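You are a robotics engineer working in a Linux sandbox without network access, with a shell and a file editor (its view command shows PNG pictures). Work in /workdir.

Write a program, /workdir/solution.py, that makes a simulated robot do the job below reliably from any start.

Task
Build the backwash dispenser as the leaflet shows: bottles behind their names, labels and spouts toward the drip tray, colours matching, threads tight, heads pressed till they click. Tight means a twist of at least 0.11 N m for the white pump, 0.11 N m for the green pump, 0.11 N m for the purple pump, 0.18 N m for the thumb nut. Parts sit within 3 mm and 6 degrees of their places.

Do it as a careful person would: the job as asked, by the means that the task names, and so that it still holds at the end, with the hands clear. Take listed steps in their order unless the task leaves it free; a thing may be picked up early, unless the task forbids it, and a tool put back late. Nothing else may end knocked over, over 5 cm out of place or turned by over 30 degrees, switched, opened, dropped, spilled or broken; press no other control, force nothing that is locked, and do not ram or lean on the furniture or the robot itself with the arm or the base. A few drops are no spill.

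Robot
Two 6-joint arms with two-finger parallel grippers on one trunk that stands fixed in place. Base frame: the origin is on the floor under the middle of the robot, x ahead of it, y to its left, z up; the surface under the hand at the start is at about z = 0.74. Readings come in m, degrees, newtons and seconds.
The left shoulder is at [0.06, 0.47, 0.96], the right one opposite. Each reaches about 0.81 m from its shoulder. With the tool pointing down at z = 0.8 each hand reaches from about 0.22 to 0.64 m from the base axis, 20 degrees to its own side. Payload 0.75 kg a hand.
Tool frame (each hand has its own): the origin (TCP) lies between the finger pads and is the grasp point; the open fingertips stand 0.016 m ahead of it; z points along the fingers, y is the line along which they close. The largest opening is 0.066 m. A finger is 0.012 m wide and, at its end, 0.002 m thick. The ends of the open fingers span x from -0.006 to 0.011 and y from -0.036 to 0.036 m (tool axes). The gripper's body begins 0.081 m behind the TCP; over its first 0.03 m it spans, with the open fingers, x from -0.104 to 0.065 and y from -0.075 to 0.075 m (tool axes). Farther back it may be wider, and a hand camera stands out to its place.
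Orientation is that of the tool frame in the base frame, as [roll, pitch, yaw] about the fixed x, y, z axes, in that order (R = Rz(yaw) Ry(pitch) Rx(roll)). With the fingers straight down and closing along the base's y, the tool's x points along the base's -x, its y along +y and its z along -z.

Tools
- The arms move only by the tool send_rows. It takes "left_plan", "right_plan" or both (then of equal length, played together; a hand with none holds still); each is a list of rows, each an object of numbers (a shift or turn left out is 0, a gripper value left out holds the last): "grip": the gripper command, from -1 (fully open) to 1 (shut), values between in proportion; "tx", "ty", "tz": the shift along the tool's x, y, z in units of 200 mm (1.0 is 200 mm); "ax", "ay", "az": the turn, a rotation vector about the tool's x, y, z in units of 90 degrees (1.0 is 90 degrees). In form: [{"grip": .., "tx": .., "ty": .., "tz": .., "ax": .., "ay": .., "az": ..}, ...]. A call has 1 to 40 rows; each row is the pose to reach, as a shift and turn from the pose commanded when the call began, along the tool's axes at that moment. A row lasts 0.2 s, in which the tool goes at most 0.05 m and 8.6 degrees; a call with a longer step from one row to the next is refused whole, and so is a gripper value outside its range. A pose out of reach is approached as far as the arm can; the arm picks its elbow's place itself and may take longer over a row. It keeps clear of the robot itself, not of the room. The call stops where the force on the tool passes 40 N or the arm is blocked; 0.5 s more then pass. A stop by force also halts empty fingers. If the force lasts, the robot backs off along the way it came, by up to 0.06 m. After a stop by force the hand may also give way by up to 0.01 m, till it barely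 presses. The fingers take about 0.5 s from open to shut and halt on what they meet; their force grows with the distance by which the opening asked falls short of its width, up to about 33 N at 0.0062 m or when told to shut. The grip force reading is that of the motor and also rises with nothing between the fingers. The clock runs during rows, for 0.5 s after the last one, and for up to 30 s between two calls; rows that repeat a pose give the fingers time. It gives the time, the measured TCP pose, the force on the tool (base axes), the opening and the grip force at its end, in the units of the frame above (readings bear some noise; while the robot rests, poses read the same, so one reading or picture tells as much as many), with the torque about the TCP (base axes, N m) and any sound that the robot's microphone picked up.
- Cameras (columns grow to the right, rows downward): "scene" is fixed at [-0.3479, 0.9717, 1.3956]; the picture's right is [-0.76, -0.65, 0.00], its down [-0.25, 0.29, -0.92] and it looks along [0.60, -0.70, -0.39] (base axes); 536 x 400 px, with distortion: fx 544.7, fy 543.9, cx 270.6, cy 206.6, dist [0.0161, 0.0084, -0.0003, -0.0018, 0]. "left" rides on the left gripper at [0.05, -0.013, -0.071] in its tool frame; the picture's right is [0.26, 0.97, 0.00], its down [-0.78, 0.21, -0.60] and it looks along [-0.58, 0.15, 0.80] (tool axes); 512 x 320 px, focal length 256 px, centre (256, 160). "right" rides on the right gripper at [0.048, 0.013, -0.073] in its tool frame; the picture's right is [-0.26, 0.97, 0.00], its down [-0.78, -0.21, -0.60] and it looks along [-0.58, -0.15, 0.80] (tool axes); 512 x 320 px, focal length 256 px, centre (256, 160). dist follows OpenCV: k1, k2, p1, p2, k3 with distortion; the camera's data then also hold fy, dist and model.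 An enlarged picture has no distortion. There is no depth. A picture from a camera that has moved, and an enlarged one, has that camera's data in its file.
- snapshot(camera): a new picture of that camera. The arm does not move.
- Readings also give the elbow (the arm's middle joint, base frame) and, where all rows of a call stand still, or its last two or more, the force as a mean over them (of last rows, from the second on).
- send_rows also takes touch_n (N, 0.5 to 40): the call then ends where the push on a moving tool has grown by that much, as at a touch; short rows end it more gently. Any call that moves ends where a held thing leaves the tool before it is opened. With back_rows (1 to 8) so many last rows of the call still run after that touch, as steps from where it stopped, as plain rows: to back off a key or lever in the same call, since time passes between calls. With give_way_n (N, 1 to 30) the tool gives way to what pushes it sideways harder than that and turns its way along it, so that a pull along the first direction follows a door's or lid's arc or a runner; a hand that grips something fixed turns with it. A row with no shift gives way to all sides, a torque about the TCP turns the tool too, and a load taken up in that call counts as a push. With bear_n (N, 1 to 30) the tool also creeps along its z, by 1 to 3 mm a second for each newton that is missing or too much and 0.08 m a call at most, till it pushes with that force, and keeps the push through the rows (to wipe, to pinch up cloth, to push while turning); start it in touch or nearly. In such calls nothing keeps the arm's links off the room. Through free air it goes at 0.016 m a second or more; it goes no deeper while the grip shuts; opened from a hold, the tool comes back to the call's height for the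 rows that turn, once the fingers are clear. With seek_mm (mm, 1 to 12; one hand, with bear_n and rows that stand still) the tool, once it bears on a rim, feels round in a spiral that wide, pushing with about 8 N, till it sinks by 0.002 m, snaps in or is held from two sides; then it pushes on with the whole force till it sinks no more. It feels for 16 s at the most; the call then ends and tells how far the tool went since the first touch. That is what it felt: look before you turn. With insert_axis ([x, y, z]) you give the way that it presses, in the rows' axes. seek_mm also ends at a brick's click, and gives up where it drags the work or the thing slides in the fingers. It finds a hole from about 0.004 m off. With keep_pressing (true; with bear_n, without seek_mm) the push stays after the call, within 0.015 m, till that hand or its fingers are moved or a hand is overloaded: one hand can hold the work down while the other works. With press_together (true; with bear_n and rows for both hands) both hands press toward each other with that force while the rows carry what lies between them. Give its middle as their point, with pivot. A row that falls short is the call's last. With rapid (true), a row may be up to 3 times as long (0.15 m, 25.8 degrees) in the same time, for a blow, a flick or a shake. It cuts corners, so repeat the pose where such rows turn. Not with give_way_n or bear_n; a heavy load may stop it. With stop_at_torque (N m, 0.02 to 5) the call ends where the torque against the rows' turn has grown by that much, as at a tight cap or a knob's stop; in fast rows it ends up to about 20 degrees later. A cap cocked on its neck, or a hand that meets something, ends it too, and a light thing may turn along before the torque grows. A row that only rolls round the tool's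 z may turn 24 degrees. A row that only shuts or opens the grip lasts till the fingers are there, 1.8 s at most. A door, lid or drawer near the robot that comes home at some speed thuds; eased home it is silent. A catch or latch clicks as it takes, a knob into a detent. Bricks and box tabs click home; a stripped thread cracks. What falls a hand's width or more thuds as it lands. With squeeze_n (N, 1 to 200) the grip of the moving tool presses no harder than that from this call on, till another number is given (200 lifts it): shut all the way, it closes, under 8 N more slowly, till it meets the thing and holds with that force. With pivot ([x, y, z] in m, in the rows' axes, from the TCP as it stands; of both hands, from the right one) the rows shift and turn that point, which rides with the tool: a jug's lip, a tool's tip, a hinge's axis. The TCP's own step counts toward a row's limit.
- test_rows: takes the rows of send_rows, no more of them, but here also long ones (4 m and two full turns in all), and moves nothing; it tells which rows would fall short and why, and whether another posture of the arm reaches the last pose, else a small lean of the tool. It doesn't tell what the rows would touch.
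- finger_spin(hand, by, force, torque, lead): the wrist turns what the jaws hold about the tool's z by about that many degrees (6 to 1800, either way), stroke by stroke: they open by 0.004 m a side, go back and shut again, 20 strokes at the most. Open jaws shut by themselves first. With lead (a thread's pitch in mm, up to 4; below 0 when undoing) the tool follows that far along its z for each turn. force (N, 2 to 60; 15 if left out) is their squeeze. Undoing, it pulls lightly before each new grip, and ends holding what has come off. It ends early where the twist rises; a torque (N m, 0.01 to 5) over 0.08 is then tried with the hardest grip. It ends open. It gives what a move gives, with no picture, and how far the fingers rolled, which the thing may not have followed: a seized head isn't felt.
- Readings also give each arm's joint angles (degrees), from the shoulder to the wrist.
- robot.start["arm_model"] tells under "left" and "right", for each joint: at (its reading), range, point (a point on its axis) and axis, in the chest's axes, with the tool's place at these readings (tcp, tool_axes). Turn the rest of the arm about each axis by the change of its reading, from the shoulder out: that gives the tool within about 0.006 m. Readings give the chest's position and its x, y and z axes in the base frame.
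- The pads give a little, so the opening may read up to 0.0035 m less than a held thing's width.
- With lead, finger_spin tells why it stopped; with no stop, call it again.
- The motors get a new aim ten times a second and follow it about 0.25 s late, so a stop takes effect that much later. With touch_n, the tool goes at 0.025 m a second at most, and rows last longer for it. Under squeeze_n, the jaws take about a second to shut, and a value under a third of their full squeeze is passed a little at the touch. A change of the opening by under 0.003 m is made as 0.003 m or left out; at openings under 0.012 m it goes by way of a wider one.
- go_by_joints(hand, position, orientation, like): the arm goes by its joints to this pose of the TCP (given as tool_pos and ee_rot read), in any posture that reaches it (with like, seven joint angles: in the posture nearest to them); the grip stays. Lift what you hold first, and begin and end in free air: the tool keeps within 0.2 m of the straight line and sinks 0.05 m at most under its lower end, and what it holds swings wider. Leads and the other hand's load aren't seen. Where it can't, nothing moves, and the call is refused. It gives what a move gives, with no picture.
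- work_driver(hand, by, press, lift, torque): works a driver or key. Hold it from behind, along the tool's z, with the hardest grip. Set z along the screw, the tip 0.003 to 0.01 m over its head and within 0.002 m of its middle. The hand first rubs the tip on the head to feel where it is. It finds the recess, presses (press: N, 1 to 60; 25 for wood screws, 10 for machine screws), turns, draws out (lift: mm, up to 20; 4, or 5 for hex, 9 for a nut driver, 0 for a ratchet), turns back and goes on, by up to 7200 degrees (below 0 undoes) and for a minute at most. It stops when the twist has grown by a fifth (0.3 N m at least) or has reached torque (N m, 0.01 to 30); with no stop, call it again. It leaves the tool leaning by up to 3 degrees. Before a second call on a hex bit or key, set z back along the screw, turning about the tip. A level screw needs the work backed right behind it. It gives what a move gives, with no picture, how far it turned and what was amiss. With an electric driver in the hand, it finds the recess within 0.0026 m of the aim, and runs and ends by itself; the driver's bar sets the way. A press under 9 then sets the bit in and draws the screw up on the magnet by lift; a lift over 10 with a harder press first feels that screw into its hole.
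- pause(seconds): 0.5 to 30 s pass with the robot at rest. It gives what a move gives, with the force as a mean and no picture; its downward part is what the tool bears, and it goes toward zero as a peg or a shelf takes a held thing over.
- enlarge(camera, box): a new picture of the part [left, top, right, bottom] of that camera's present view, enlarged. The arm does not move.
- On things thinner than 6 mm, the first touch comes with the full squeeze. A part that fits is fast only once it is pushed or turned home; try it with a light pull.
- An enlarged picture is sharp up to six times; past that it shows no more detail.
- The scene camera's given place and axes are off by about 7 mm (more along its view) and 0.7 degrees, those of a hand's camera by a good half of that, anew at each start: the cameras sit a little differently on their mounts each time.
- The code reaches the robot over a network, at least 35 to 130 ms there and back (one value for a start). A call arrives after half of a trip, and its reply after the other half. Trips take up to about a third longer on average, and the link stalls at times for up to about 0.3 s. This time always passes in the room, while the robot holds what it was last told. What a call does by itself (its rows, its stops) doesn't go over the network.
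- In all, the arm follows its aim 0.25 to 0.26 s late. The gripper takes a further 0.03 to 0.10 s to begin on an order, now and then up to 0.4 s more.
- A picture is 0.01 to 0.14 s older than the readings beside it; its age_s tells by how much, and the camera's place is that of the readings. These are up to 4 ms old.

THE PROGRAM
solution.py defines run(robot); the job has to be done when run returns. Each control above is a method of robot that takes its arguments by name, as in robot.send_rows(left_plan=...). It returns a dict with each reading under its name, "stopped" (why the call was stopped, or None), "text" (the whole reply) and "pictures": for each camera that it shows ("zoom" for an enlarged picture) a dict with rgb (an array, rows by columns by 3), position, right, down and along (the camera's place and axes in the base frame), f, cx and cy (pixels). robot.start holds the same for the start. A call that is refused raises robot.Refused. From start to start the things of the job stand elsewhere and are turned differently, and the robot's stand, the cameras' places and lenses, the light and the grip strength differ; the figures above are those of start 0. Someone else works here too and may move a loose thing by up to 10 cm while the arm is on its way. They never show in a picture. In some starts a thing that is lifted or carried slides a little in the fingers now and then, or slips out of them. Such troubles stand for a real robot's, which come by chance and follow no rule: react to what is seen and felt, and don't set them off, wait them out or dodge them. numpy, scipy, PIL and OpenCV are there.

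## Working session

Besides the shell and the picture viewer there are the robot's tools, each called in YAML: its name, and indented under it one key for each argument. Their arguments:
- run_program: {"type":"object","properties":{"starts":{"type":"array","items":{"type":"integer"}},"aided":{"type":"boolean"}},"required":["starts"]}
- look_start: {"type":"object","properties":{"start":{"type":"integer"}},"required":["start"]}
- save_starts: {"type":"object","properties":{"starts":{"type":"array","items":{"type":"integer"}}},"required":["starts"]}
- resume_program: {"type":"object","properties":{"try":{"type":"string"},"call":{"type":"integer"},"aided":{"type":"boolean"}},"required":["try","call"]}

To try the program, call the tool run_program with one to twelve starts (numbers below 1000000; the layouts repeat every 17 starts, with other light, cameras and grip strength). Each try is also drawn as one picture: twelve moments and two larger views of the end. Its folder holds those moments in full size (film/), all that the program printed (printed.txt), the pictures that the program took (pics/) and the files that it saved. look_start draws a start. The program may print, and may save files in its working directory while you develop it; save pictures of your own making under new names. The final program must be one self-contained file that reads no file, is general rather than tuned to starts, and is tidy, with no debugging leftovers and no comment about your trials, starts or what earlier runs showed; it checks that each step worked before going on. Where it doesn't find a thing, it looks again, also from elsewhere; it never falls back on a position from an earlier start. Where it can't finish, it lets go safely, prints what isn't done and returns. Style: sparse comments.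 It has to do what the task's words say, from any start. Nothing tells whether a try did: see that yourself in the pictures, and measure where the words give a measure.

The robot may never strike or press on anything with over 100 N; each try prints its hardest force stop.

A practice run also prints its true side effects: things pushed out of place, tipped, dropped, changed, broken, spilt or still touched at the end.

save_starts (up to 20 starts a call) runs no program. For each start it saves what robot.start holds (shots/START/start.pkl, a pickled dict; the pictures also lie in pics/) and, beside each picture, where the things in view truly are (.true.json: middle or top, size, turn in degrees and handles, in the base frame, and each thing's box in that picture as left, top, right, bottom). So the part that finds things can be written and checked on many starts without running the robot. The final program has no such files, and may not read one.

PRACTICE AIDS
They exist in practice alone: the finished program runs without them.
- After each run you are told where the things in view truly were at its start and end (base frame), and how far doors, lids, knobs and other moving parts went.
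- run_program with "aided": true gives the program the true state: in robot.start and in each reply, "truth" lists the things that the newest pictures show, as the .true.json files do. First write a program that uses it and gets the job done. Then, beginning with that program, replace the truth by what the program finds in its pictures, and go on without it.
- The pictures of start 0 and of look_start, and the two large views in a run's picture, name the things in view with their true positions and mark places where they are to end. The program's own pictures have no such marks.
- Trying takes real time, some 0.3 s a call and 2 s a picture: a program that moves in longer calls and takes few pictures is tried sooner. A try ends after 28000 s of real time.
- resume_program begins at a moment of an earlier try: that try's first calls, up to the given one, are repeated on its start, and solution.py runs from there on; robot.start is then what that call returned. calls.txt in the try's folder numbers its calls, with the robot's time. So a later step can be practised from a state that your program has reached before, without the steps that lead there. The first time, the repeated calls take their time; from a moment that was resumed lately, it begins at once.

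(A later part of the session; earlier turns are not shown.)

View /workdir/tmp/a.png

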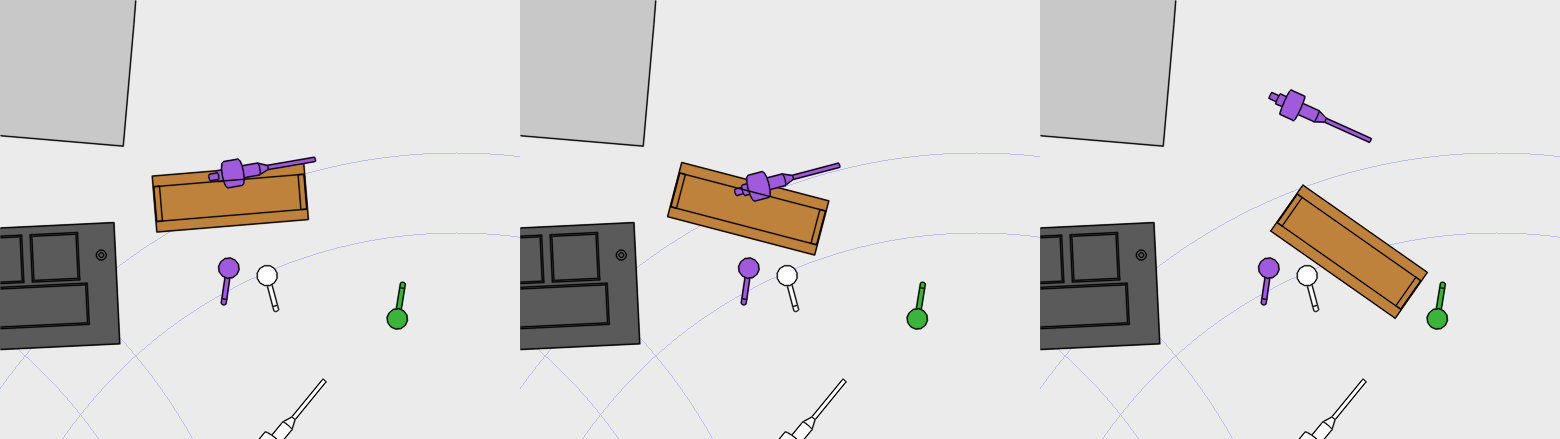

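```bash
cd /workdir && cat src/i_hands.py
```

```text
# ---------------------------------------------------------------- picking up and putting down

IN_GRIP = spread((2.5, 0.7, 2.5), (2, 5, 2))


def merit(score, fit, part, start):
    """Ranks fits by the edges that they explain, less a little for moving the part."""
    moved = norm(apply(part.T, part.shape.corners) - apply(start, part.shape.corners)).max()
    return (score - 0.5 - 0.3 * np.sqrt(moved)) * np.sqrt(fit.seen.get(part, 0))


class Handling(World):
    def track(self, arm, part, reach):
        """Measures a part that lies close before the hand."""
        wide, others, home, hand, found = arm.picture(), self.bodies(part), part.T, arm.hand.rel, []
        level = [T for _, T in search(wide, part, [home], reach, others, 1.2, 2)]
        for T in [home] + level + sweep([wide], part, [home], lattice(reach, reach, 6), others, 3):
            sag = shift(z=(home - T)[2, 3])
            part.T, arm.hand.rel = sag @ T, sag @ hand
            for span in (4, 2):
                fit = Fit([wide], [part], {part: looseness(part), arm.hand: spread((1, 1, 2.5), 0.25)}, others, span,
                          {arm.hand: hand})
            X = apply(part.T, part.shape.spots)
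            score = fit.score(part) - np.mean((wide.at(wide.tints, X) == BARE) & wide.shows(X, others))
            found.append((merit(score, fit, part, home), score, part.T, arm.hand.rel))
            arm.hand.rel = hand
        _, score, *best = max(found, key=lambda f: f[0])
        self.note = score, fit.seen.get(part, 0), twist(inv(home) @ best[0]), twist(inv(hand) @ best[1])
        part.T, arm.hand.rel = best if score > 0.55 else (home, hand)
        arm.trust_sight()
        return score > 0.55

    def way_out(self, arm, part, T, gap):
        """The shift that takes the hand from T to free air, or else to where it is least cramped."""
        end = self.space(part).way_out(arm, T, gap)[1]
        if end is not None:
            return end[:3, 3] - T[:3, 3]
        inward = unit((arm.shoulder - T[:3, 3]) * (1, 1, 0))
        return self.space(arm=arm).roomiest(arm, T, gap, 20, [
            length * unit(up * EZ + back * inward - T[:3, 2])
            for length, up, back in itertools.product((0.05, 0.035, 0.02), (0, 1, 5), (0, 0.5, 1.5, 4))])

    def take(self, part, move):
        """Closes the hand on the part; tells whether the part was there."""
        arm = move.arm
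        back = self.way_out(arm, part, part.T @ move.grasp, move.gap)
        self.go(arm, arm.joints(shift(*back) @ part.T @ move.grasp))
        if not self.track(arm, part, 12):
            return False
        arm.slide(shift(*0.45 * back) @ part.T @ move.grasp, gap=move.gap, rest=1)
        if self.track(arm, part, 4):
            arm.slide(part.T @ move.grasp, 0.15)
            arm.settle(part.T @ move.grasp, margins(1.5, 2), tries=3)
            arm.grip(0)
            if abs(arm.gap + 1 - move.width) < 3.5:
                aside = apply(inv(arm.hand.T) @ part.T @ move.grasp, (PAD * MM, 0, 8 * MM))[1]
                part.T = shift(*-aside * arm.hand.T[:3, 1]) @ part.T
                self.hold(arm, part)
                return True
            arm.grip(move.gap)
        arm.slide(shift(*back) @ part.T @ move.grasp)
        arm.grip(WIDEST)
        return False

    def hold(self, arm, part):
        arm.pinch.rel = shift(PAD * MM, 0, 8 * MM)
        part.attach(arm.pinch)
        arm.held, arm.width = part, arm.gap
        arm.origin = None if part.fallen else part.T, inv(arm.load)

    def lift(self, arm, height):
        """Raises the part; a bottle that lay on its side swings down in the fingers meanwhile."""
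        for step in 5 * [0.026] if arm.held.kind == 'bottle' and tilt_of(arm.held.T) > 45 else [height]:
            slants = [(0, 0), *itertools.product(() if self.depth_in_seat(arm.held) else (0.3, 0.7), range(0, 360, 45))]
            shifts = [step * apply(turn(EZ, way), (slant, 0, 1)) for slant, way in slants]
            arm.slide(shift(*self.space(arm=arm).roomiest(arm, arm.hand.T, int(arm.gap), 3, shifts)) @ arm.hand.T, 0.2)
            self.measure(arm)

    def best_fit(self, pics, part, node, cov, poses):
        """Fits the part, by moving the node, from where it is and from other poses; keeps the best and gives its score."""
        home, start, others, found = node.rel, part.T, self.bodies(part), []
        carrier = inv(start) @ node.T
        for T in [start] + poses:
            node.T = T @ carrier
            fit = Fit(pics, [part], {node: cov}, others, 3)
            score = fit.score(part) if fit.seen.get(part, 0) > min(200 * part.shape.radius, 14) else 0
            found.append((merit(score + 0.04 * (T is start), fit, part, start), score, node.rel))
        _, score, best = max(found, key=lambda f: f[0])
        self.note = fit.seen.get(part, 0), twist(inv(home) @ best), np.sqrt(np.diag(fit.cov(node)))
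        node.rel = best if score > 0.55 else home
        return score

    def measure(self, arm, pics=None):
        """Finds how the part sits in the fingers, in which it may slide and pivot."""
        pics, part, P = pics or [arm.picture()], arm.held, arm.pinch.T
        poses = [P @ turn(EY, a) @ part.rel for a in 6 * np.sinh(np.arange(-13, 14) / 5)]
        poses += [part.T @ turn(EZ, a) for a in range(-28, 29, 4) if part.kind in ('head', 'bottle')]
        shifts = apply(frame(P), lattice(12, 0, 12))
        return self.best_fit(pics, part, arm.pinch, IN_GRIP, sweep(pics, part, poses, shifts, self.bodies(part)))

    def carrying(self, arm, T):
        """The hand's pose that has its part at T."""
        return T @ inv(arm.held.T) @ arm.hand.T

    def release(self, arm, onto=None):
        part, arm.held = arm.held, None
        part.attach(onto)
        arm.grip(arm.width + 1 + LET_GO, rows=2)
        return part

    def withdraw(self, arm, part):
        arm.slide(shift(*self.way_out(arm, part, arm.hand.T, int(arm.gap))) @ arm.hand.T, 0.3)
        arm.grip(WIDEST)

    def put_down(self, arm, goal):
        H = self.carrying(arm, goal)
        H[2, 3] += max(TABLE - apply(H, arm.fingers.shape.corners)[:, 2].min(), 0)
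        arm.slide(shift(z=8 * MM) @ H)
        arm.slide(shift(z=-4 * MM) @ H, 0.08, free=False)
        part = self.release(arm)
        part.T = shift(z=goal[2, 3] - part.p[2]) @ part.T
        part.fallen = part.kind != 'pump' and bool(tilt_of(goal) > 45) or part.fallen and part.kind == 'nut'
        if tilt_of(goal) < 45:
            part.T = flat(*part.p, yaw_of(part.T))
        self.withdraw(arm, part)

    def haul(self, arm, target, via=()):
        """Slides what the hand grips along the table, leading the arm by as much as it lags."""
        lead = np.zeros(2)
        for _ in range(5):
            stopped, via = arm.slide(shift(*lead) @ target, 0.12, via, free=False), ()
            short = (target[:3, 3] - arm.hand.p)[:2]
            if stopped or norm(short) < 4 * MM:
                break
            lead = np.clip(lead + 0.9 * short, -0.04, 0.04)
        arm.relax()

    def find_hand(self, arm, loose=(), reach=5):
        """Fits the hand, and the loose nodes, to what its own camera shows of the dispenser."""
        wide, free = arm.picture(), {arm.hand: spread(3, 0.3), **dict(loose)}
        priors = {node: node.rel for node in free}
        for span in (reach, 2.5):
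            fit = Fit([wide], self.assembly(), free, self.bodies(), span, priors)
        self.note = twist(inv(priors[arm.hand]) @ arm.hand.rel)
        arm.trust_sight()
        return fit

    def reach_for(self, arm, part, H, gap):
        """Brings the empty hand to a part of the dispenser."""
        back = self.way_out(arm, part, H, gap)
        self.go(arm, arm.joints(shift(*back) @ H))
        self.find_hand(arm, reach=9)
        arm.slide(shift(*0.45 * back) @ H, gap=gap, rest=1)
        self.find_hand(arm)
        arm.slide(H, 0.15)

    def find_stand(self, arm):
        """Fits the hand to the dispenser from afar; where the joints disagree by much, the stand has moved."""
        wide, hand, best = arm.picture(), arm.hand.rel, (0, arm.hand.rel)
        for reach, turns in ((5, 0), (12, 1), (30, 4), (110, 12)):
            poses = [self.stand.T @ turn(EZ, 2 * k) for k in range(-turns, turns + 1)]
            for _, T in search(wide, self.stand, poses, reach, self.bodies(self.stand), 2 + reach / 40, 1 + (reach > 5)):
                arm.hand.rel = self.stand.T @ inv(T) @ hand
                for span in (6, 3):
                    fit = Fit([wide], self.assembly(), {arm.hand: spread(4, 0.6)}, self.bodies(), span)
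                best = max(best, (fit.score(self.stand), arm.hand.rel), key=lambda b: b[0])
                arm.hand.rel = hand
            if best[0] > 0.75:
                break
        moved = hand @ inv(best[1]) @ self.stand.T
        self.note = best[0], twist(inv(self.stand.T) @ moved)
        if best[0] < 0.6:
            return False
        arm.hand.rel = best[1]
        ends = np.array([(0, y * MM, 0) for y in pm(POST)])
        if norm((apply(moved, ends) - apply(self.stand.T, ends))[:, :2]).max() > 6 * MM:
            self.stand.T = flat(*moved[:2, 3], TABLE, yaw_of(moved))
            arm.hand.rel = self.stand.T @ inv(moved) @ hand
        arm.trust_sight()
        return True

    def watch(self, arm, X):
        """Brings the other arm's camera to where it shows the points X and the stand."""
        other, middle, been = self.other(arm), X.mean(0), [self.other(arm).camera.p]
        S = apply(self.stand.T @ shift(z=2 * MM), self.stand.shape.edges[::40, :3])
        weights = np.r_[np.full(len(X), 1 / len(X)), np.full(len(S), 0.7 / len(S))]

        def aside(Q, C):
            d = C[:, :3, 3] - middle
            new = np.all([norm(C[:, :3, 3] - p) > 0.08 for p in been], axis=0)
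            return new * (d[:, 1] * other.side > 0.1) * np.clip(1.6 - unit(d)[:, 2], 0, 1)
        self.parked = []
        for _ in range(3):
            self.travel(other, self.vantage(other, np.r_[X, S], weights, [middle, (middle + self.stand.p) / 2],
                                            (0.3, 0.36, 0.45), self.things + [arm.fingers, arm.body], 0.33, aside)[1])
            if self.find_stand(other):
                return
            been.append(other.camera.p)
        raise Trouble('the stand is not where it was')

    def sight(self, arm, part, seat):
        """Fits both hands, a part and what it is to sit on to both cameras' pictures."""
        other, fixed = self.other(arm), [b for b in self.assembly() if b is not part]
        X = np.r_[apply(part.T, part.shape.corners), apply(seat.T, part.shape.corners * (1.3, 1.1, 0.1))]
        wide = other.picture()
        pics = [arm.picture(), wide] + other.enlarge(wide, X, 5)
        free = {arm.hand: spread(2, 0.3), other.hand: spread(1.5, 0.3)}
        if seat.parent is not self.stand:
            free[seat.parent] = spread((0.5, 0.5, 0.05), 0.02)
        priors = {node: node.rel for node in free}
        Fit(pics, fixed, free, self.bodies(), 6)
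        if arm.held:
            free[arm.pinch] = IN_GRIP
            self.measure(arm, pics)
        else:
            free[part] = spread(2, (2, 2, 0.01 if part.kind in ROUND else 2))
            turned = [seat.T @ turn(EZ, a) for a in (range(-30, 31, 3) if part.kind == 'head' else [0])]
            poses = sweep(pics, part, [part.T] + turned, lattice(6, 9, 6), self.bodies(part))
            self.best_fit(pics, part, part, free[part], [seat.T] + poses)
        fit = Fit(pics, fixed + [part], free, self.bodies(), 2, priors)
        for each in self.arms:
            each.trust_sight()
        return fit.score(part)
```

```bash
cd /workdir && cat src/f_plan.py
```

```text
# ---------------------------------------------------------------- planning

PAD = 3.5       # mm from the TCP to the middle of the pads, along the tool's x
LET_GO = 9      # mm by which the fingers open to let go
TRUNK = 0.178, 0.95     # x and z of the robot's own crossbeam
STRIDE = np.array([1.5, 1.5, 2, 4, 4, 6])       # degrees of each joint that move the hand about as far
WEB = 44        # mm between fingers that hold the bar by two of its holes
MAKESHIFT = 2   # the cost of a grasp that only serves to fetch a pump


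def pinch(point, R, depth):
    return shift(*np.array(point) * MM) @ R @ shift(-PAD * MM, 0, -depth * MM)


@functools.lru_cache
def grasps(kind):
    """Hand poses in the part's frame, the widths held, the openings to come with, and the costs."""
    out = []

    def around(z, width, depth, most, cost=0, spare=18):
        for azimuth, tilt in itertools.product(range(0, 360, 10), np.arange(-most, most + 1, 7.5)):
            out.append((pinch((0, 0, z), pointing(azimuth, tilt), depth), width, width + spare, cost))

    def across(z, width, depth, places, skews=(0,), cost=0):
        for y, azimuth, tilt, skew in itertools.product(both(places), (90, -90), range(-55, 56, 5), both(skews)):
            out.append((pinch((0, y, z), turn(EY, skew) @ pointing(azimuth, tilt), depth), width, width + 16,
                        (y / 45) ** 2 + (skew / 7) ** 2 + cost))

    def endwise(y, z, width, depth, cost):
        for place, azimuth, tilt in itertools.product(pm(y), (0, 180), range(-50, 51, 5)):
            out.append((pinch((0, place, z), pointing(azimuth, tilt), depth), width, width + 16, cost))

    def both(values):
        return sorted({*values, *np.negative(values)})

    if kind == 'pump':
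        around(11, 33.4, 8, 142.5, spare=14)
        for z, width in ((-13, 15), (-50, 5.4), (-70, 5.4), (-88, 5.4)):
            around(z, width, 12, 142.5, MAKESHIFT + abs(z) / 40, spare=14)
        for azimuth, side in itertools.product(range(0, 360, 5), (90, -90)):
            out.append((pinch((0, 0, 9.7), pointing(azimuth, 90, side), 24.5), 19.4, 32, MAKESHIFT))
    elif kind == 'holder':
        for y, z, side, tilt, roll in itertools.product(pm(90.6), (40, 50, 60), pm(1), range(40, 81, 5), (0, 180)):
            out.append((pinch((-12 * side, y, z), pointing(0, tilt * side, roll), 5), 7.4, 26, 0))
    elif kind == 'tray':
        across(13, 46, 10, (0, 25, 50, 75))
        across(16, 46, 11, (0, 25), cost=1.5)
        endwise(103.7, 12, 2.5, 11, 6.5)
    elif kind == 'grid':
        across(23, 14, 8, (35,))
        endwise(35, 23, 24, 8, 1.5)
    elif kind == 'bar':
        across(4, 42, 6, (0, 35, 52), (0, 5, 10))
        across(5.8, 42, 13, (0, 35, 52), cost=1)
        endwise(PITCH / 2, 5.8, WEB, 13, 9)
        for y, side, aside, roll in itertools.product(both((25, 35, 45)), pm(1), range(-40, 41, 10), pm(90)):
            out.append((pinch((12 * side, y, 4), pointing(aside, -90 * side, roll), 7), 8, 24, 8))
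    elif kind == 'bottle':
        around(112, 24.6, 4, 75)
        for z, azimuth, tilt in itertools.product((45, 72), range(0, 360, 90), np.arange(-135, 136, 7.5)):
            out.append((pinch((0, 0, z), pointing(azimuth, tilt), 10), 52, WIDEST, 5))
        for azimuth, tilt in itertools.product(range(0, 360, 90), range(90, 271, 5)):      # only to drag it by its foot
            out.append((pinch((0, 0, 12), pointing(azimuth, tilt), 10), 52, WIDEST, np.inf))
    elif kind == 'nut':
        around(12, 27, 9, 60)
        around(9, 27, 11, 150, 6)
    else:
        around(13, 25.6, 8, 60)
        out = [(G, width, gap, 5 * G[0, 1] ** 4) for G, width, gap, _ in out]       # fingers clear of the spout
        around(6, 21.8, 11, 150, 6)
    return [np.array(column) for column in zip(*out)]


def tilt_of(T):
    return np.arccos(np.clip(T[..., 2, 2], -1, 1)) / DEG


class Space:
    """The things that a hand has to keep clear of."""

    def __init__(self, bodies, bounds, floor=TABLE):
        self.X = np.vstack([apply(b.T, b.shape.points) for b in bodies]).astype(np.float32)
        self.X = self.X[self.X[:, 2] > TABLE + 3 * MM]
        self.solids = [(b.shape, inv(b.T)) for b in bodies]
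        self.bounds, self.floor, self.known = bounds, floor, {}

    def room(self, shape, T, far=0.03):
        """The shape's distance from things, from walls and from the table, in mm."""
        C = apply(T, shape.corners)
        lo, hi = C.min(0), C.max(0)
        X = self.X[self.X[:, 2] > lo[2] - far]
        X = (X[((X > lo - far) & (X < hi + far)).all(1)] - T[:3, 3]) @ T[:3, :3]
        X = X[((X > shape.lo - far) & (X < shape.hi + far)).all(1)]
        walls = lo[1] - self.bounds[0], self.bounds[1] - hi[1], max(lo[::2] - TRUNK)
        return np.minimum([shape.distance(X).min() if len(X) else far, min(walls), lo[2] - self.floor], far) / MM

    def hand_room(self, arm, T, gap):
        key = (arm.side, gap, (T[:3] * 2000).round().astype(int).tobytes())
            self.known[key] = min(self.room(hand_shape(gap, arm.side), T) + (0, 0, 3))

    def way_out(self, arm, T, gap, length=0.055):
        """The cost of the best straight way between T and free air, and its far end."""
        best = np.inf, None
        here = self.hand_room(arm, T, gap)
        for up in (0.0, 1.0, 5.0) if here > 1 else ():
            way = [shift(*unit(up * EZ - T[:3, 2]) * length * s) @ T for s in (0.15, 0.35, 0.65, 1)]
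            cost = strain(arm.joints(way)).max() / 2 + 0.02 * up
            if cost < best[0]:
                room = min(here, *[self.hand_room(arm, W, gap) - 1.5 * i for i, W in enumerate(way)])
                cost += (max(8 - room, 0) / 3.5) ** 2 + max(3.5 - room, 0) ** 2 if room > 1 else np.inf
                if cost < best[0]:
                    best = cost, way[-1]
                if room >= min(here, 8):
                    break
        return best

    def load_room(self, shape, T):
        """A thin load could pass between the points of a thing, so its own points are tried too."""
        room = self.room(shape, T)
        for solid, S in self.solids if room[0] < 22 else ():
            X = apply(S @ T, shape.points)
            X = X[np.maximum(solid.lo - X, X - solid.hi).max(1) < room[0] * MM]
            if len(X):
                room[0] = min(room[0], solid.distance(X).min() / MM)
        return room

    def travel_room(self, arm, q, gap):
        T = arm.pose(q)
        room = self.room(hand_shape(gap, arm.side), T)
        return np.minimum(room, self.load_room(arm.held.shape, T @ arm.load)) if arm.held else room

    def roomiest(self, arm, T, gap, enough, shifts):
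        """Of some straight moves from T, the first that has enough room, or else the least cramped."""
        def ease(d):
            Q = arm.joints([shift(*s * d) @ T for s in (0, 0.15, 0.35, 0.65, 1)])
            room = [min(*self.travel_room(arm, q, gap)[:2], enough) for q in Q[1:]]
            return Q[:, 2].min() > 24 and np.abs(np.diff(Q, axis=0)).max() < 40, round(min(room) + np.mean(room))
        return max(shifts, key=ease)

    def ways(self, arm, goal):
        """Ever more roundabout ways to the goal."""
        def raised(q, height):
            T = arm.pose(q)
            inward = unit((arm.shoulder - T[:3, 3]) * (1, 1, 0))
            Q = arm.joints([shift(*height * EZ + back * inward) @ T for back in (0, 0.03, 0.06, 0.1, 0.15)])
            cost = strain(Q) + 0.3 * np.arange(5) + np.abs(Q - q).max(1) / 60
            return Q[cost.argmin()] if cost.min() < np.inf else q - (0, 110 * height, 0, 0, 0, 0)
        yield [goal]
        heights = np.array([arm.pose(q)[2, 3] for q in (arm.q, goal)])
        for height in (0.04, 0.08, 0.13, 0.2):
            yield [raised((arm.q + goal) / 2, height), goal]
            a, b = map(raised, (arm.q, goal), heights.max() + height - 0.04 - heights)
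            yield [a, b, goal]
            yield [a, raised((a + b) / 2, 0.06), b, goal]

    def maze(self, arm, goal, clear, slack):
        """Grows trees of free steps from both ends till they meet, and cuts the corners of that way."""
        chance, trees = np.random.default_rng(len(self.X)), ([[arm.q]], [[goal]])
        for k in range(1200):
            ours, theirs = trees[k % 2], trees[1 - k % 2]
            aim = chance.dirichlet(np.ones(3)) @ (arm.q, goal, arm.parking) + chance.normal(0, 8 * STRIDE)
            way = min(ours, key=lambda way: norm((way[-1] - aim) / STRIDE)) if k % 4 < 2 else ours[chance.integers(len(ours))]
            q = way[-1] + unit(unit((aim - way[-1]) / STRIDE) + chance.normal(0, 0.4, 6)) * STRIDE * chance.uniform(1, 8)
            q = arm.bearing(q, arm.load_at(q), slack / 2) if slack < 180 else q
            if possible(q) and clear(way[-1], q):
                ours.append(way + [q])
                back = min(theirs, key=lambda way: norm((way[-1] - q) / STRIDE))
                if clear(q, back[-1]):
                    way = ours[-1] + back[::-1] if k % 2 == 0 else back + ours[-1][::-1]
                    for i in range(len(way) - 2, 0, -1):
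                        if clear(way[i - 1], way[i + 1]):
                            del way[i]
                    return way[1:]

    def low_ways(self, arm, goal):
        """Ways that take a load round things and raise it only near the higher end, the lowest first."""
        A, B = arm.load_at(arm.q), arm.load_at(goal)
        aside, low, corners = unit(np.cross(B - A, EZ)), min(A[2], B[2]), []
        for s, d, z in itertools.product((0.15, 0.4, 0.65, 0.85, 1), np.arange(-4, 5) * 0.045, (0, 0.03)):
            C = np.r_[(A + s * (B - A) + d * aside)[:2], low + z]
            corners.append([C] + [np.r_[C[:2], B[2]]] * int(B[2] > C[2] + 0.02))

        def legs(corners):
            X = np.array([A, *corners, B])
            return norm(np.diff(X, axis=0)), (X[1:, 2] + X[:-1, 2]) / 2 - TABLE
        for X in sorted([[]] + corners, key=lambda X: legs(X)[0] @ legs(X)[1] ** 2 * (1 + 0.05 * len(X))):
            shares = np.cumsum(legs(X)[0]) / (legs(X)[0].sum() + 1e-9)
            yield [arm.bearing(arm.q + s * (goal - arm.q), C, 180 if tilt_of(arm.held.T) > 25 else 10)
                   for s, C in zip(shares, X)] + [goal]

    def steadied(self, arm, way, slack):
        """The way, changed so that what the hand holds goes low and straight and tilts by at most some degrees."""
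        X, out = np.array([arm.load_at(q) for q in [arm.q] + way]), [arm.q]
        X[:, 2] = np.minimum(X[:, 2], max(X[0, 2], X[-1, 2], TABLE + 0.25) + 0.01)
        for a, b, A, B in zip([arm.q] + way, way, X, X[1:]):
            shares = np.linspace(0, 1, 4 + int(np.abs(b - a).max() / 25))[1:]
            out += [arm.bearing(a + s * (b - a), A + s * (B - A), slack) for s in shares]
        return out[1:-1] + way[-1:] if possible(np.array(out[1:-1])) and np.abs(np.diff(out, axis=0)).max() < 70 else None

    def route(self, arm, goal, gap, edge):
        """Joint postures that lead to the goal through free air; loads go low, level and well in from the bench's edge."""
        poses = arm.pose(arm.q), arm.pose(goal)
        ends = [(T[:3, 3], self.travel_room(arm, q, gap) - 2) for T, q in zip(poses, (arm.q, goal))]

        def inland(T):
            return edge(apply(T @ arm.load, arm.held.shape.middle)) if arm.held else 1

        def clear(a, b):
            """Tests ever shorter legs where there is little room, so that nothing thin passes through a thing."""
            legs = [(b, b), (a, b)]
            for a, b in legs:
                q = (a + b) / 2
                T, room = arm.pose(q), self.travel_room(arm, q, gap)
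                need = np.min([least + (wanted - least) * min(norm(T[:3, 3] - p) / 0.1, 1) for p, least in ends], axis=0)
                if inland(T) < margin or (room < need).any() or arm.held and tilt_of(T @ arm.load) > slacks[-1] + 15:
                    return False
                if norm((b - a) / STRIDE) > np.clip(room[0] / 12, 0.15, 2):
                    legs += [(a, q), (q, b)]
            return True
        slacks, margin = [180], min(0.13, *map(inland, poses)) - 0.02
        if arm.held and max(tilt_of(T @ arm.load) for T in poses) < 25:
            slacks = [10, 30] + [180] * (arm.held.kind != 'bottle')
        stages = [(self.low_ways, 16, margin), (self.low_ways, 10, margin - 0.03)] * bool(arm.held)
        for source, wanted, margin in stages + [(self.ways, 25, margin), (self.ways, 10, margin), (self.ways, 10, -1)]:
            for plain in source(arm, goal):
                ways = [self.steadied(arm, plain, slack) for slack in slacks] if arm.held else []
                for way in filter(None, ways + [plain] * (180 in slacks and source == self.ways)):
                    if all(clear(a, b) for a, b in zip([arm.q] + way, way)):
                        return way
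        for wanted in (15, 8, 3):
            if way := self.maze(arm, goal, clear, slacks[-1]):
                return way
        raise Trouble(f'the {arm.name} arm finds no free way')


class Move:
    def __init__(self, cost, arm, grasp, width, gap, goal):
        self.cost, self.arm, self.grasp, self.width, self.gap, self.goal = cost, arm, grasp, width, gap, goal
        self.then = None


@functools.lru_cache
def usable_grasps(kind):
    def clear(G, width, gap, _):
        X = apply(inv(G), SHAPES[kind].points)
        return width == WEB or (hand_shape(int(gap), 1).distance(X).min() > 0.8 * MM
                                and finger_shape(round(width + 4)).distance(X).min() > 0.5 * MM)
    ok = np.array([clear(*grasp) for grasp in zip(*grasps(kind))])
    return [column[ok] for column in grasps(kind)]


class Planner:
    """Chooses arms and grasps that take a part to one of its goal poses, by way of the table if need be."""

    def __init__(self, arms, part, space):
        self.arms, self.part, self.space = arms, part, space
        self.G, self.width, self.gap, self.cost = usable_grasps(part.kind)
        for arm in arms:
            if arm.held is part:
                self.arms, self.G = [arm], inv(arm.load)[None]
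                self.width, self.gap, self.cost = np.array([[arm.width], [arm.width + LET_GO], [0]])

    def reach(self, arm, poses, rise):
        """Cost of each grasp at each pose, and up to some height over it, for the arm alone."""
        if len(poses) > 40:
            return np.vstack([self.reach(arm, poses[i:i + 40], rise) for i in range(0, len(poses), 40)])
        H = np.array(poses)[:, None] @ self.G
        lean = 180 - tilt_of(H)
        cost = (lean / 50) ** 2 + (H[..., 2, 1] / 0.35) ** 2
        corners = np.array([(-97, 0, -84), (67, 0, -79), (0, 77, -73), (0, -77, -73)]) * MM
        ok = (lean < 95) & (np.abs(H[..., 2, 1]) < 0.75) & ((H[..., 2, :3] @ corners.T).min(-1) + H[..., 2, 3] > TABLE)
        ok &= H[..., 2, 3] + 0.0156 * H[..., 2, 2] - np.abs(H[..., 2, 1]) * self.gap * MM / 2 > TABLE
        if self.part.kind == 'pump' and tilt_of(poses[0]) < 30:
            ok &= (self.cost < MAKESHIFT) & (lean > 25)
        Q = arm.joints([shift(z=s * rise) @ H[ok] for s in (0, 0.5, 1)])
        cost[~ok] = np.inf
        cost[ok] += strain(Q).max(0) + np.where(np.ptp(Q, axis=0).max(1) < 70, 0, np.inf)
        return cost

    def crowding(self, arm, pose, i, leaving=False):
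        return self.space.way_out(arm, pose @ self.G[i], int(self.width[i] + LET_GO if leaving else self.gap[i]))[0]

    def table(self, starts, goals, rise):
        """Lower bounds on the cost, by arm, start, goal and grasp."""
        return np.array([self.reach(arm, starts, 0.04)[:, None] + self.reach(arm, goals, rise) + self.cost
                         for arm in self.arms])

    def easiest(self, poses, rise=0.04, extra=0.0):
        """The least cost of having the hand on the part in one of these poses, and the hand's body there."""
        bound = np.array([self.reach(arm, poses, rise) for arm in self.arms]) + self.cost + np.reshape(extra, (-1, 1))
        best = np.inf, None
        for k in np.argsort(bound, axis=None)[:1500]:
            a, g, i = np.unravel_index(k, bound.shape)
            if bound[a, g, i] >= best[0] - 0.2:
                break
            hand = Node(poses[g] @ self.G[i], None, hand_shape(int(self.gap[i]), self.arms[a].side))
            best = min(best, (bound[a, g, i] + self.crowding(self.arms[a], poses[g], i), hand), key=lambda b: b[0])
        return best

    def direct(self, start, goals, rise, limit=np.inf, extra=0.0):
        bound = self.table([start], goals, rise)[:, 0] + np.reshape(extra, (-1, 1))
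        best = None
        for k in np.argsort(bound, axis=None)[:3000]:
            a, g, i = np.unravel_index(k, bound.shape)
            cost = bound[a, g, i]
            if cost >= limit:
                break
            if tilt_of(start) < 25:
                wrist = np.subtract(*self.arms[a].joints([start, goals[g]] @ self.G[i]))[3:]
                cost += ((wrist / (120, 120, 240)) ** 2).sum()
            if cost < limit:
                cost += self.crowding(self.arms[a], start, i)
            if cost < limit:
                cost += self.crowding(self.arms[a], goals[g], i, True)
            if cost < limit:
                best, limit = Move(cost, self.arms[a], self.G[i], self.width[i], int(self.gap[i]), goals[g]), cost - 0.2
        return best

    def along(self, way):
        """A grasp that serves all along a way."""
        best = None
        for arm in self.arms:
            bound = self.reach(arm, way, 0).max(0)
            bound[np.abs(np.diff(arm.joints(np.array(way)[:, None] @ self.G), axis=0)).max((0, 2)) > 60] = np.inf
            for i in np.argsort(bound):
                if bound[i] >= (best.cost if best else np.inf):
                    break
                cost = bound[i] + max(self.crowding(arm, T, i) for T in way)
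                if cost < (best.cost if best else np.inf):
                    best = Move(cost, arm, self.G[i], self.width[i], int(self.gap[i]), way[-1])
        return best

    def relay(self, start, stops, extra, goals, rise, limit=np.inf):
        """The first of two moves, to the best of the stops on the table."""
        drops = [shift(z=5 * MM * (self.part.kind == 'bar')) @ T for T in stops]
        at_stop = [np.array([self.reach(arm, poses, 0.04) for arm in self.arms]) for poses in (drops, stops)]
        ends = [np.array([self.reach(arm, poses, height).min(0) + self.cost for arm in self.arms])
                for poses, height in (([start], 0.04), (goals, rise))]
        for (a, arm), i in itertools.product(enumerate(self.arms), range(len(self.G))):
            if ends[0][a, i] < np.inf:
                ends[0][a, i] += self.crowding(arm, start, i)
        first, second = [(at + end[:, None]).min((0, 2)) for at, end in zip(at_stop, ends)]
        bound, best = first + second + extra, None
        for tried, k in enumerate(np.argsort(bound)[:150]):
            if bound[k] >= limit or (best and tried > 25):
                break
            there = self.direct(start, [drops[k]], 0.04, limit - extra[k] - second[k])
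            on = there and self.direct(stops[k], goals, rise, limit - extra[k] - there.cost)
            if on:
                best, best.then, best.goal = there, on, stops[k]
                best.cost += on.cost + extra[k]
                limit = best.cost - 0.2
        return best
```

```bash
cd /workdir && cat tools/clean.py tools/top.py tools/fstate.py && sed -n 1,140p src/e_arm.py
```

```text
"""exec: replays the pictures of a run without harness: w=calibrated(run,start); then w.next_wide()"""
exec(open('/workdir/tools/replay.py').read())
import os, json
def png(f):
    j=json.load(open(f[:-3]+'json')); j['rgb']=cv2.imread(f)[...,::-1]; return j
def calibrated(run,start):
    F=sorted(glob.glob('/workdir/runs/%03d_start%d/pics/*.png'%(run,start)),key=lambda f:int(os.path.basename(f).split('_')[0])); F=F[3:]
    w=Job(FakeRobot(start)); w.F=F; w.k=-1
    def next_wide():
        w.k+=1
        while 'zoom' in F[w.k]: w.k+=1
        p=png(F[w.k]); a=w.arms['right' in F[w.k]]; w.n=os.path.basename(F[w.k])
        C=frame(Rotation.from_matrix(np.c_[p['right'],p['down'],p['along']]).as_matrix(),p['position'])
        a.q=a.ik(C@inv(a.given)); a.fix=np.zeros(6); a.hand.rel=a.pose(a.q); a.fingers.shape=finger_shape(round(float(a.gap)),.8)
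        wide=Picture(p,a.camera); Z=list(itertools.takewhile(lambda f:'zoom' in f,F[w.k+1:]))
        if a.casts: wide.classify(np.median(a.casts,axis=0))
        def enl(wide,X,*_):
            P=[Picture(png(z),a.camera) for z in Z]; P=[p for p in P if p.inside(p.project(X)).mean()>=wide.inside(wide.project(X)).mean()-.03]
            return sorted(P,key=lambda p:-p.f)[:1]
        a.enlarge=enl; return a,wide
    w.next_wide=next_wide; w.go=w.travel=lambda *a:None; w.vantage=lambda arm,*a:(1,arm.q)
    for a in w.arms:
        a.given=a.camera.rel; a.reset=lambda q:None; a.picture=lambda:next_wide()[1]
        a.grip=lambda gap,a=a:setattr(a,'gap',gap-.1); a.update=lambda a=a:setattr(a.hand,'rel',a.pose(a.q))
    w.calibrate(); return w
def top(things, x=(0.2,0.95), y=(-0.65,0.2), k=0.42, extra=()):
    im=np.full((int((x[1]-x[0])*1000*k),int((y[1]-y[0])*1000*k),3),235,np.uint8)
    px=lambda X:np.c_[(y[1]-X[:,1])*1000*k,(x[1]-X[:,0])*1000*k]
    for r in (.6,.7):
        for s in(1,-1): cv2.circle(im,tuple(px(np.array([[.06,.47*s]]))[0].astype(int).tolist()),int(r*1000*k),(190,190,255),1)
    H=[(apply(b.T,h),b) for b in list(things)+list(extra) for h in b.shape.hulls]
    for X,b in sorted(H,key=lambda h:h[0][:,2].max()):
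        kind=getattr(b,'kind','')
        c=dict(white=(255,255,255),green=(60,180,60),purple=(160,90,220)).get(b.colour) or dict(nut=(220,170,0),holder=(190,130,60),leaflet=(200,200,200),stand=(90,90,90),tray=(40,40,40)).get(kind,(120,120,160))
        P=cv2.convexHull((px(X)*8).astype(np.int32))
        if kind and not(kind=='holder' and X[:,2].min()>.8): cv2.fillConvexPoly(im,P,c,cv2.LINE_AA,3)
        cv2.polylines(im,[P],True,(0,0,0) if kind else (255,0,0),1,cv2.LINE_AA,3)
    return im
"""exec: w=fstate(seed) from a fuzz run with DUMP=1"""
import sys; sys.path.insert(0,'/workdir/tools')
from common import *; load(*'abcdefghijkl'); exec(open('/workdir/tools/data.py').read()); exec(open('/workdir/tools/top.py').read())
def fstate(seed):
    things,arms,bounds,bench=pickle.load(open('/workdir/tmp/f%d.pkl'%seed,'rb')); w=Job(FakeRobot(seed%17))
    w.things=[Part(k,T,c) for k,c,T,*_ in things]; w.stand,w.leaflet=w.things[:2]; w.parts=[b for b in w.things[2:] if b.kind!='rest']; w.bench,w.bounds,w.floor=bench,bounds,TABLE
    for b,t in zip(w.things,things):
        b.fallen=t[4]
        if t[3]: b.attach(w.stand)
    for a,(e,q,g) in zip(w.arms,arms): a.errors,a.q,a.gap=e,q,g; a.hand.rel=a.pose(q)
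    return w


# ---------------------------------------------------------------- arms

UPPER, ELBOW_SET, FOREARM, HAND = 0.3, 0.06, 0.3, 0.2
FLANGE = np.array([[0, 0, 1.0], [0, 1, 0], [-1, 0, 0]])
DOWN = frame(np.diag([-1.0, 1, -1]))
PLAY = np.array([0.3, 0.7, 0.33, 0.07, 0.13, 0.22])     # degrees by which friction holds each joint back
SAG = np.array([0, -0.8, 0.35, 0, -0.55, 0])            # degrees by which weight does
STIFF = np.array([200, 220, 200, 200, 200, 20]) * DEG ** 2      # J per square degree
WIDEST = 66


class Trouble(Exception):
    pass


def pointing(azimuth, tilt, roll=0.0):
    return turn(EZ, azimuth) @ turn(EY, -tilt) @ DOWN @ turn(EZ, roll)


def strain(Q):
    """How awkward postures are; infinite where the arm should not go."""
    waist, shoulder, elbow, roll, bend, spin = np.moveaxis(Q, -1, 0)
    ok = ((abs(waist) < 85) & (shoulder > -50) & (shoulder < 69) & (elbow > 33) & (elbow < 150)
          & (abs(roll) < 171) & (bend > 9) & (bend < 122) & (abs(spin) < 171))
    excess = [(shoulder - 55) / 7, (shoulder - 67) / 0.7, (62 - elbow) / 14, (elbow - 130) / 12,
              (abs(roll) - 140) / 16, (30 - bend) / 9, (bend - 105) / 9, (abs(spin) - 145) / 13]
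    return np.where(ok, (np.maximum(excess, 0) ** 2).sum(0), np.inf)


def possible(Q):
    return ((Q > (-90, -55, 28, -175, 8, -175)) & (Q < (90, 69.5, 152, 175, 122, 175))).all()


class Arm:
    def __init__(self, link, name):
        self.link, self.name, self.side = link, name, 1 if name == 'left' else -1
        self.shoulder = np.array([0.06, 0.47 * self.side, 0]) + link.reading['chest position']
        self.parking = self.ik(shift(0.3, 0.39 * self.side, 1.12) @ pointing(-18 * self.side, 10))
        self.errors = np.zeros(9)
        self.fix = np.zeros(6)
        self.hand = Node(np.eye(4))
        self.fingers, self.pinch = Node(np.eye(4), self.hand), Node(np.eye(4), self.hand)
        self.held, self.origin, self.width, self.casts, self.astray = None, None, 0, [], False
        self.update()
        start = link.robot.start['pictures'][name]
        axes = Rotation.from_matrix(np.c_[start['right'], start['down'], start['along']]).as_matrix()
        self.camera = Node(inv(self.read) @ frame(axes, start['position']), self.hand)
        self.body = Node(np.eye(4), self.hand, hand_shape(None, self.side), self.camera)
        self.rest_here()
        self.map_view(Picture(start, self.camera))

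    def __repr__(self):
        return self.name

    @property
    def load(self):
        return self.pinch.rel @ self.held.rel

    @property
    def empty(self):
        return self.gap < self.width / 2

    def fk(self, q):
        A = turn(EZ, q[0]) @ turn(EY, q[1])
        F = shift(*self.shoulder) @ A @ shift(ELBOW_SET, 0, UPPER) @ turn(EY, q[2] - 90) @ shift(FOREARM)
        return F @ turn(EX, q[3]) @ turn(EY, q[4]) @ turn(EX, q[5]) @ frame(FLANGE, (HAND, 0, 0))

    def ik(self, T):
        w = T[..., :3, 3] - HAND * T[..., :3, 2] - self.shoulder
        upper, d = np.hypot(UPPER, ELBOW_SET), norm(w)
        waist, rise = np.arctan2(w[..., 1], w[..., 0]), np.arcsin(w[..., 2] / d)
        lift = np.arccos(np.clip((upper ** 2 + d * d - FOREARM ** 2) / (2 * upper * d), -1, 1))
        pitch = np.arccos(np.clip((FOREARM ** 2 + d * d - upper ** 2) / (2 * FOREARM * d), -1, 1)) - rise
        shoulder = np.arctan2(UPPER, ELBOW_SET) - rise - lift
        x, y, z = np.moveaxis(T[..., :3, :3] @ FLANGE.T, (-2, -1), (0, 1))
        x, y = x * np.cos(waist) + y * np.sin(waist), y * np.cos(waist) - x * np.sin(waist)
        x, z = x * np.cos(pitch) - z * np.sin(pitch), z * np.cos(pitch) + x * np.sin(pitch)
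        return np.stack([waist, shoulder, pitch - shoulder + np.pi / 2, np.arctan2(y[0], -z[0]),
                         np.arccos(np.clip(x[0], -1, 1)), np.arctan2(x[1], x[2])], -1) / DEG

    def offsets(self, q, errors=None):
        """How far the joints truly are from their readings."""
        e = self.errors if errors is None else errors
        a = np.moveaxis(q, -1, 0) * DEG
        pitch = a[1] + a[2] - np.pi / 2
        droop = np.cos(pitch) * np.cos(a[4]) * np.cos(a[3]) - np.sin(pitch) * np.sin(a[4])
        return e[:6] + np.stack([0 * pitch, e[6] * (np.sin(a[1] + 0.2) - 0.6), e[7] * (np.cos(pitch) - 0.85),
                                 -e[8] * np.cos(pitch) * np.sin(a[4]) * np.sin(a[3]), e[8] * droop, 0 * pitch], -1)

    def pose(self, q):
        T = self.fk(q + self.offsets(q))
        return frame(rot(self.fix[3:]) @ T[:3, :3], T[:3, 3] + self.fix[:3])

    def joints(self, T):
        """The joint readings at which the hand truly is at T."""
        T = np.array(T)
        T[..., :3, :3] = rot(-self.fix[3:]) @ T[..., :3, :3]
        T[..., :3, 3] -= self.fix[:3]
        q = self.ik(T)
        return q - self.offsets(q - self.offsets(q))

    def load_at(self, q):
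        return apply(self.pose(q) @ self.load, self.held.shape.middle)

    def bearing(self, q, X, slack):
        """The posture like q that has the load at X, tilted by at most some degrees."""
        T = self.pose(q) @ self.load
        T = turn(unit(np.cross(T[:3, 2], EZ)), max(angle(T[:3, 2], EZ) - slack, 0)) @ T
        return self.joints(shift(*X - apply(T, self.held.shape.middle)) @ T @ inv(self.load))

    def model(self):
        return self.fk(self.q + self.offsets(self.q))

    def trust_sight(self):
        T, M = self.hand.rel, self.model()
        self.fix = np.r_[T[:3, 3] - M[:3, 3], rvec(T[:3, :3] @ M[:3, :3].T)]

    def trust_joints(self):
        self.fix = np.zeros(6)
        self.update()

    def update(self):
        def get(key):
            return np.array(self.link.reading[f'{self.name}_{key}'], float)
        self.read = frame(Rotation.from_euler('xyz', get('ee_rot'), degrees=True).as_matrix(), get('tool_pos'))
        self.q = self.ik(self.read)
        self.flipped = get('joint angles')[5] < 0
        self.gap, self.torque = get('finger_gap') / MM, get('wrist_torque')
        self.hand.rel = self.pose(self.q)
        self.fingers.shape = finger_shape(round(float(self.gap)), 0.8)

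    def rest_here(self):
        self.command, self.bias, self.taut = self.fk(self.q + SAG), SAG.copy(), np.zeros(6)

    def rebase(self):
        """Puts what the bias has learnt down to an error in the reckoned command, which adds up from row to row."""
        self.command, self.bias = self.fk(self.ik(self.command) + SAG - self.bias), SAG.copy()
```

```bash
cd /workdir && grep -n "holder" src/c_models.py src/g_world.py src/h_find.py src/k_fit.py src/l_job.py | cut -c1-190; grep -n "def hand_shape" -A22 src/*.py | cut -c1-170; grep -n "'pump'\|pump=" src/c_models.py -A3 | cut -c1-170 | head -30
```

```text
src/c_models.py:116:def holder_shape(s):
src/c_models.py:173:              pump=built(pump_shape), head=built(head_shape), holder=built(holder_shape),
src/h_find.py:7:LOOKS = dict(holder=(WOOD, 105, 18, 90, 6, 180), bottle=(AMBER, 70, 25, 45, 10, 90),
src/h_find.py:66:        kinds = ['holder', 'bottle', 'bottle', 'bottle', 'tray', 'grid', 'bar', 'nut', 'nut']
src/h_find.py:90:        beneath = ['stand', 'tray', 'holder'] * (part.kind in SMALL)
src/h_find.py:234:            if not missing or (view > 23 and near is None and missing == self.all('holder')):
src/h_find.py:246:                    part.fallen |= view > 10 and near is not None and part.kind != 'holder'
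src/l_job.py:84:    def return_holder(self):
src/l_job.py:85:        while self.holder_trail:
src/l_job.py:86:            holder, = self.all('holder')
src/l_job.py:87:            self.inspect(holder)
src/l_job.py:88:            self.drag(holder, self.holder_trail[-1])
src/l_job.py:89:            self.holder_trail.pop()
src/l_job.py:94:        if part and part.kind != 'holder' and arm.empty:
src/l_job.py:102:        elif part and part.kind != 'holder':
src/l_job.py:191:        if not self.persist(self.return_holder):
src/l_job.py:192:            print('Not done: putting the holder back.')
src/c_models.py:160:def hand_shape(gap, side):
src/c_models.py-161-    """The hand, with its body a little too large; without a gap, the body alone."""
src/c_models.py-162-    s = Shape()
src/c_models.py-163-    s.hulls = [] if gap is None else list(finger_shape(gap).hulls)
src/c_models.py-164-    s.box(pm(23), pm(77), (-103, -73))
src/c_models.py-165-    s.hull([(x, y, z) for y in pm(24) for x, z in ((-30, -150), (-30, -103), (-97, -84), (-107, -100), (-107, -140))])
src/c_models.py-166-    s.hull([(x, y, z) for y in pm(14, -14 * side) for x, z in ((20, -78), (51, -67), (67, -79), (57, -94), (20, -94))])
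src/c_models.py-167-    s.box(pm(35), pm(36), (-235, -100))
src/c_models.py-168-    return s.done()
src/c_models.py-169-
src/c_models.py-170-
src/c_models.py-171-SHAPES = dict(stand=built(stand_shape), tray=built(tray_shape), grid=built(grid_shape), bar=built(bar_shape),
src/c_models.py-172-              bottle=built(bottle_shape, False), labelled=built(bottle_shape, True), nut=built(nut_shape),
src/c_models.py-173-              pump=built(pump_shape), head=built(head_shape), holder=built(holder_shape),
src/c_models.py-174-              names=built(Shape.box, (-72, -56), pm(102), (12, 12.6)), rest=built(rest_shape), leaflet=built(leaflet_shape))
src/c_models.py-175-
src/c_models.py-176-
src/c_models.py-177-class Part(Node):
src/c_models.py-178-    def __init__(self, kind, T, colour=None):
src/c_models.py-179-        super().__init__(T, None, SHAPES[kind])
src/c_models.py-180-        self.kind, self.colour = kind, colour
src/c_models.py-181-        self.faces = {0, 1, 2, 3}       # where a bottle's label may be
src/c_models.py-182-        self.fallen = False             # whether it may lie any way up, and on other things
173:              pump=built(pump_shape), head=built(head_shape), holder=built(holder_shape),
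174-              names=built(Shape.box, (-72, -56), pm(102), (12, 12.6)), rest=built(rest_shape), leaflet=built(leaflet_shape))
175-
176-
```

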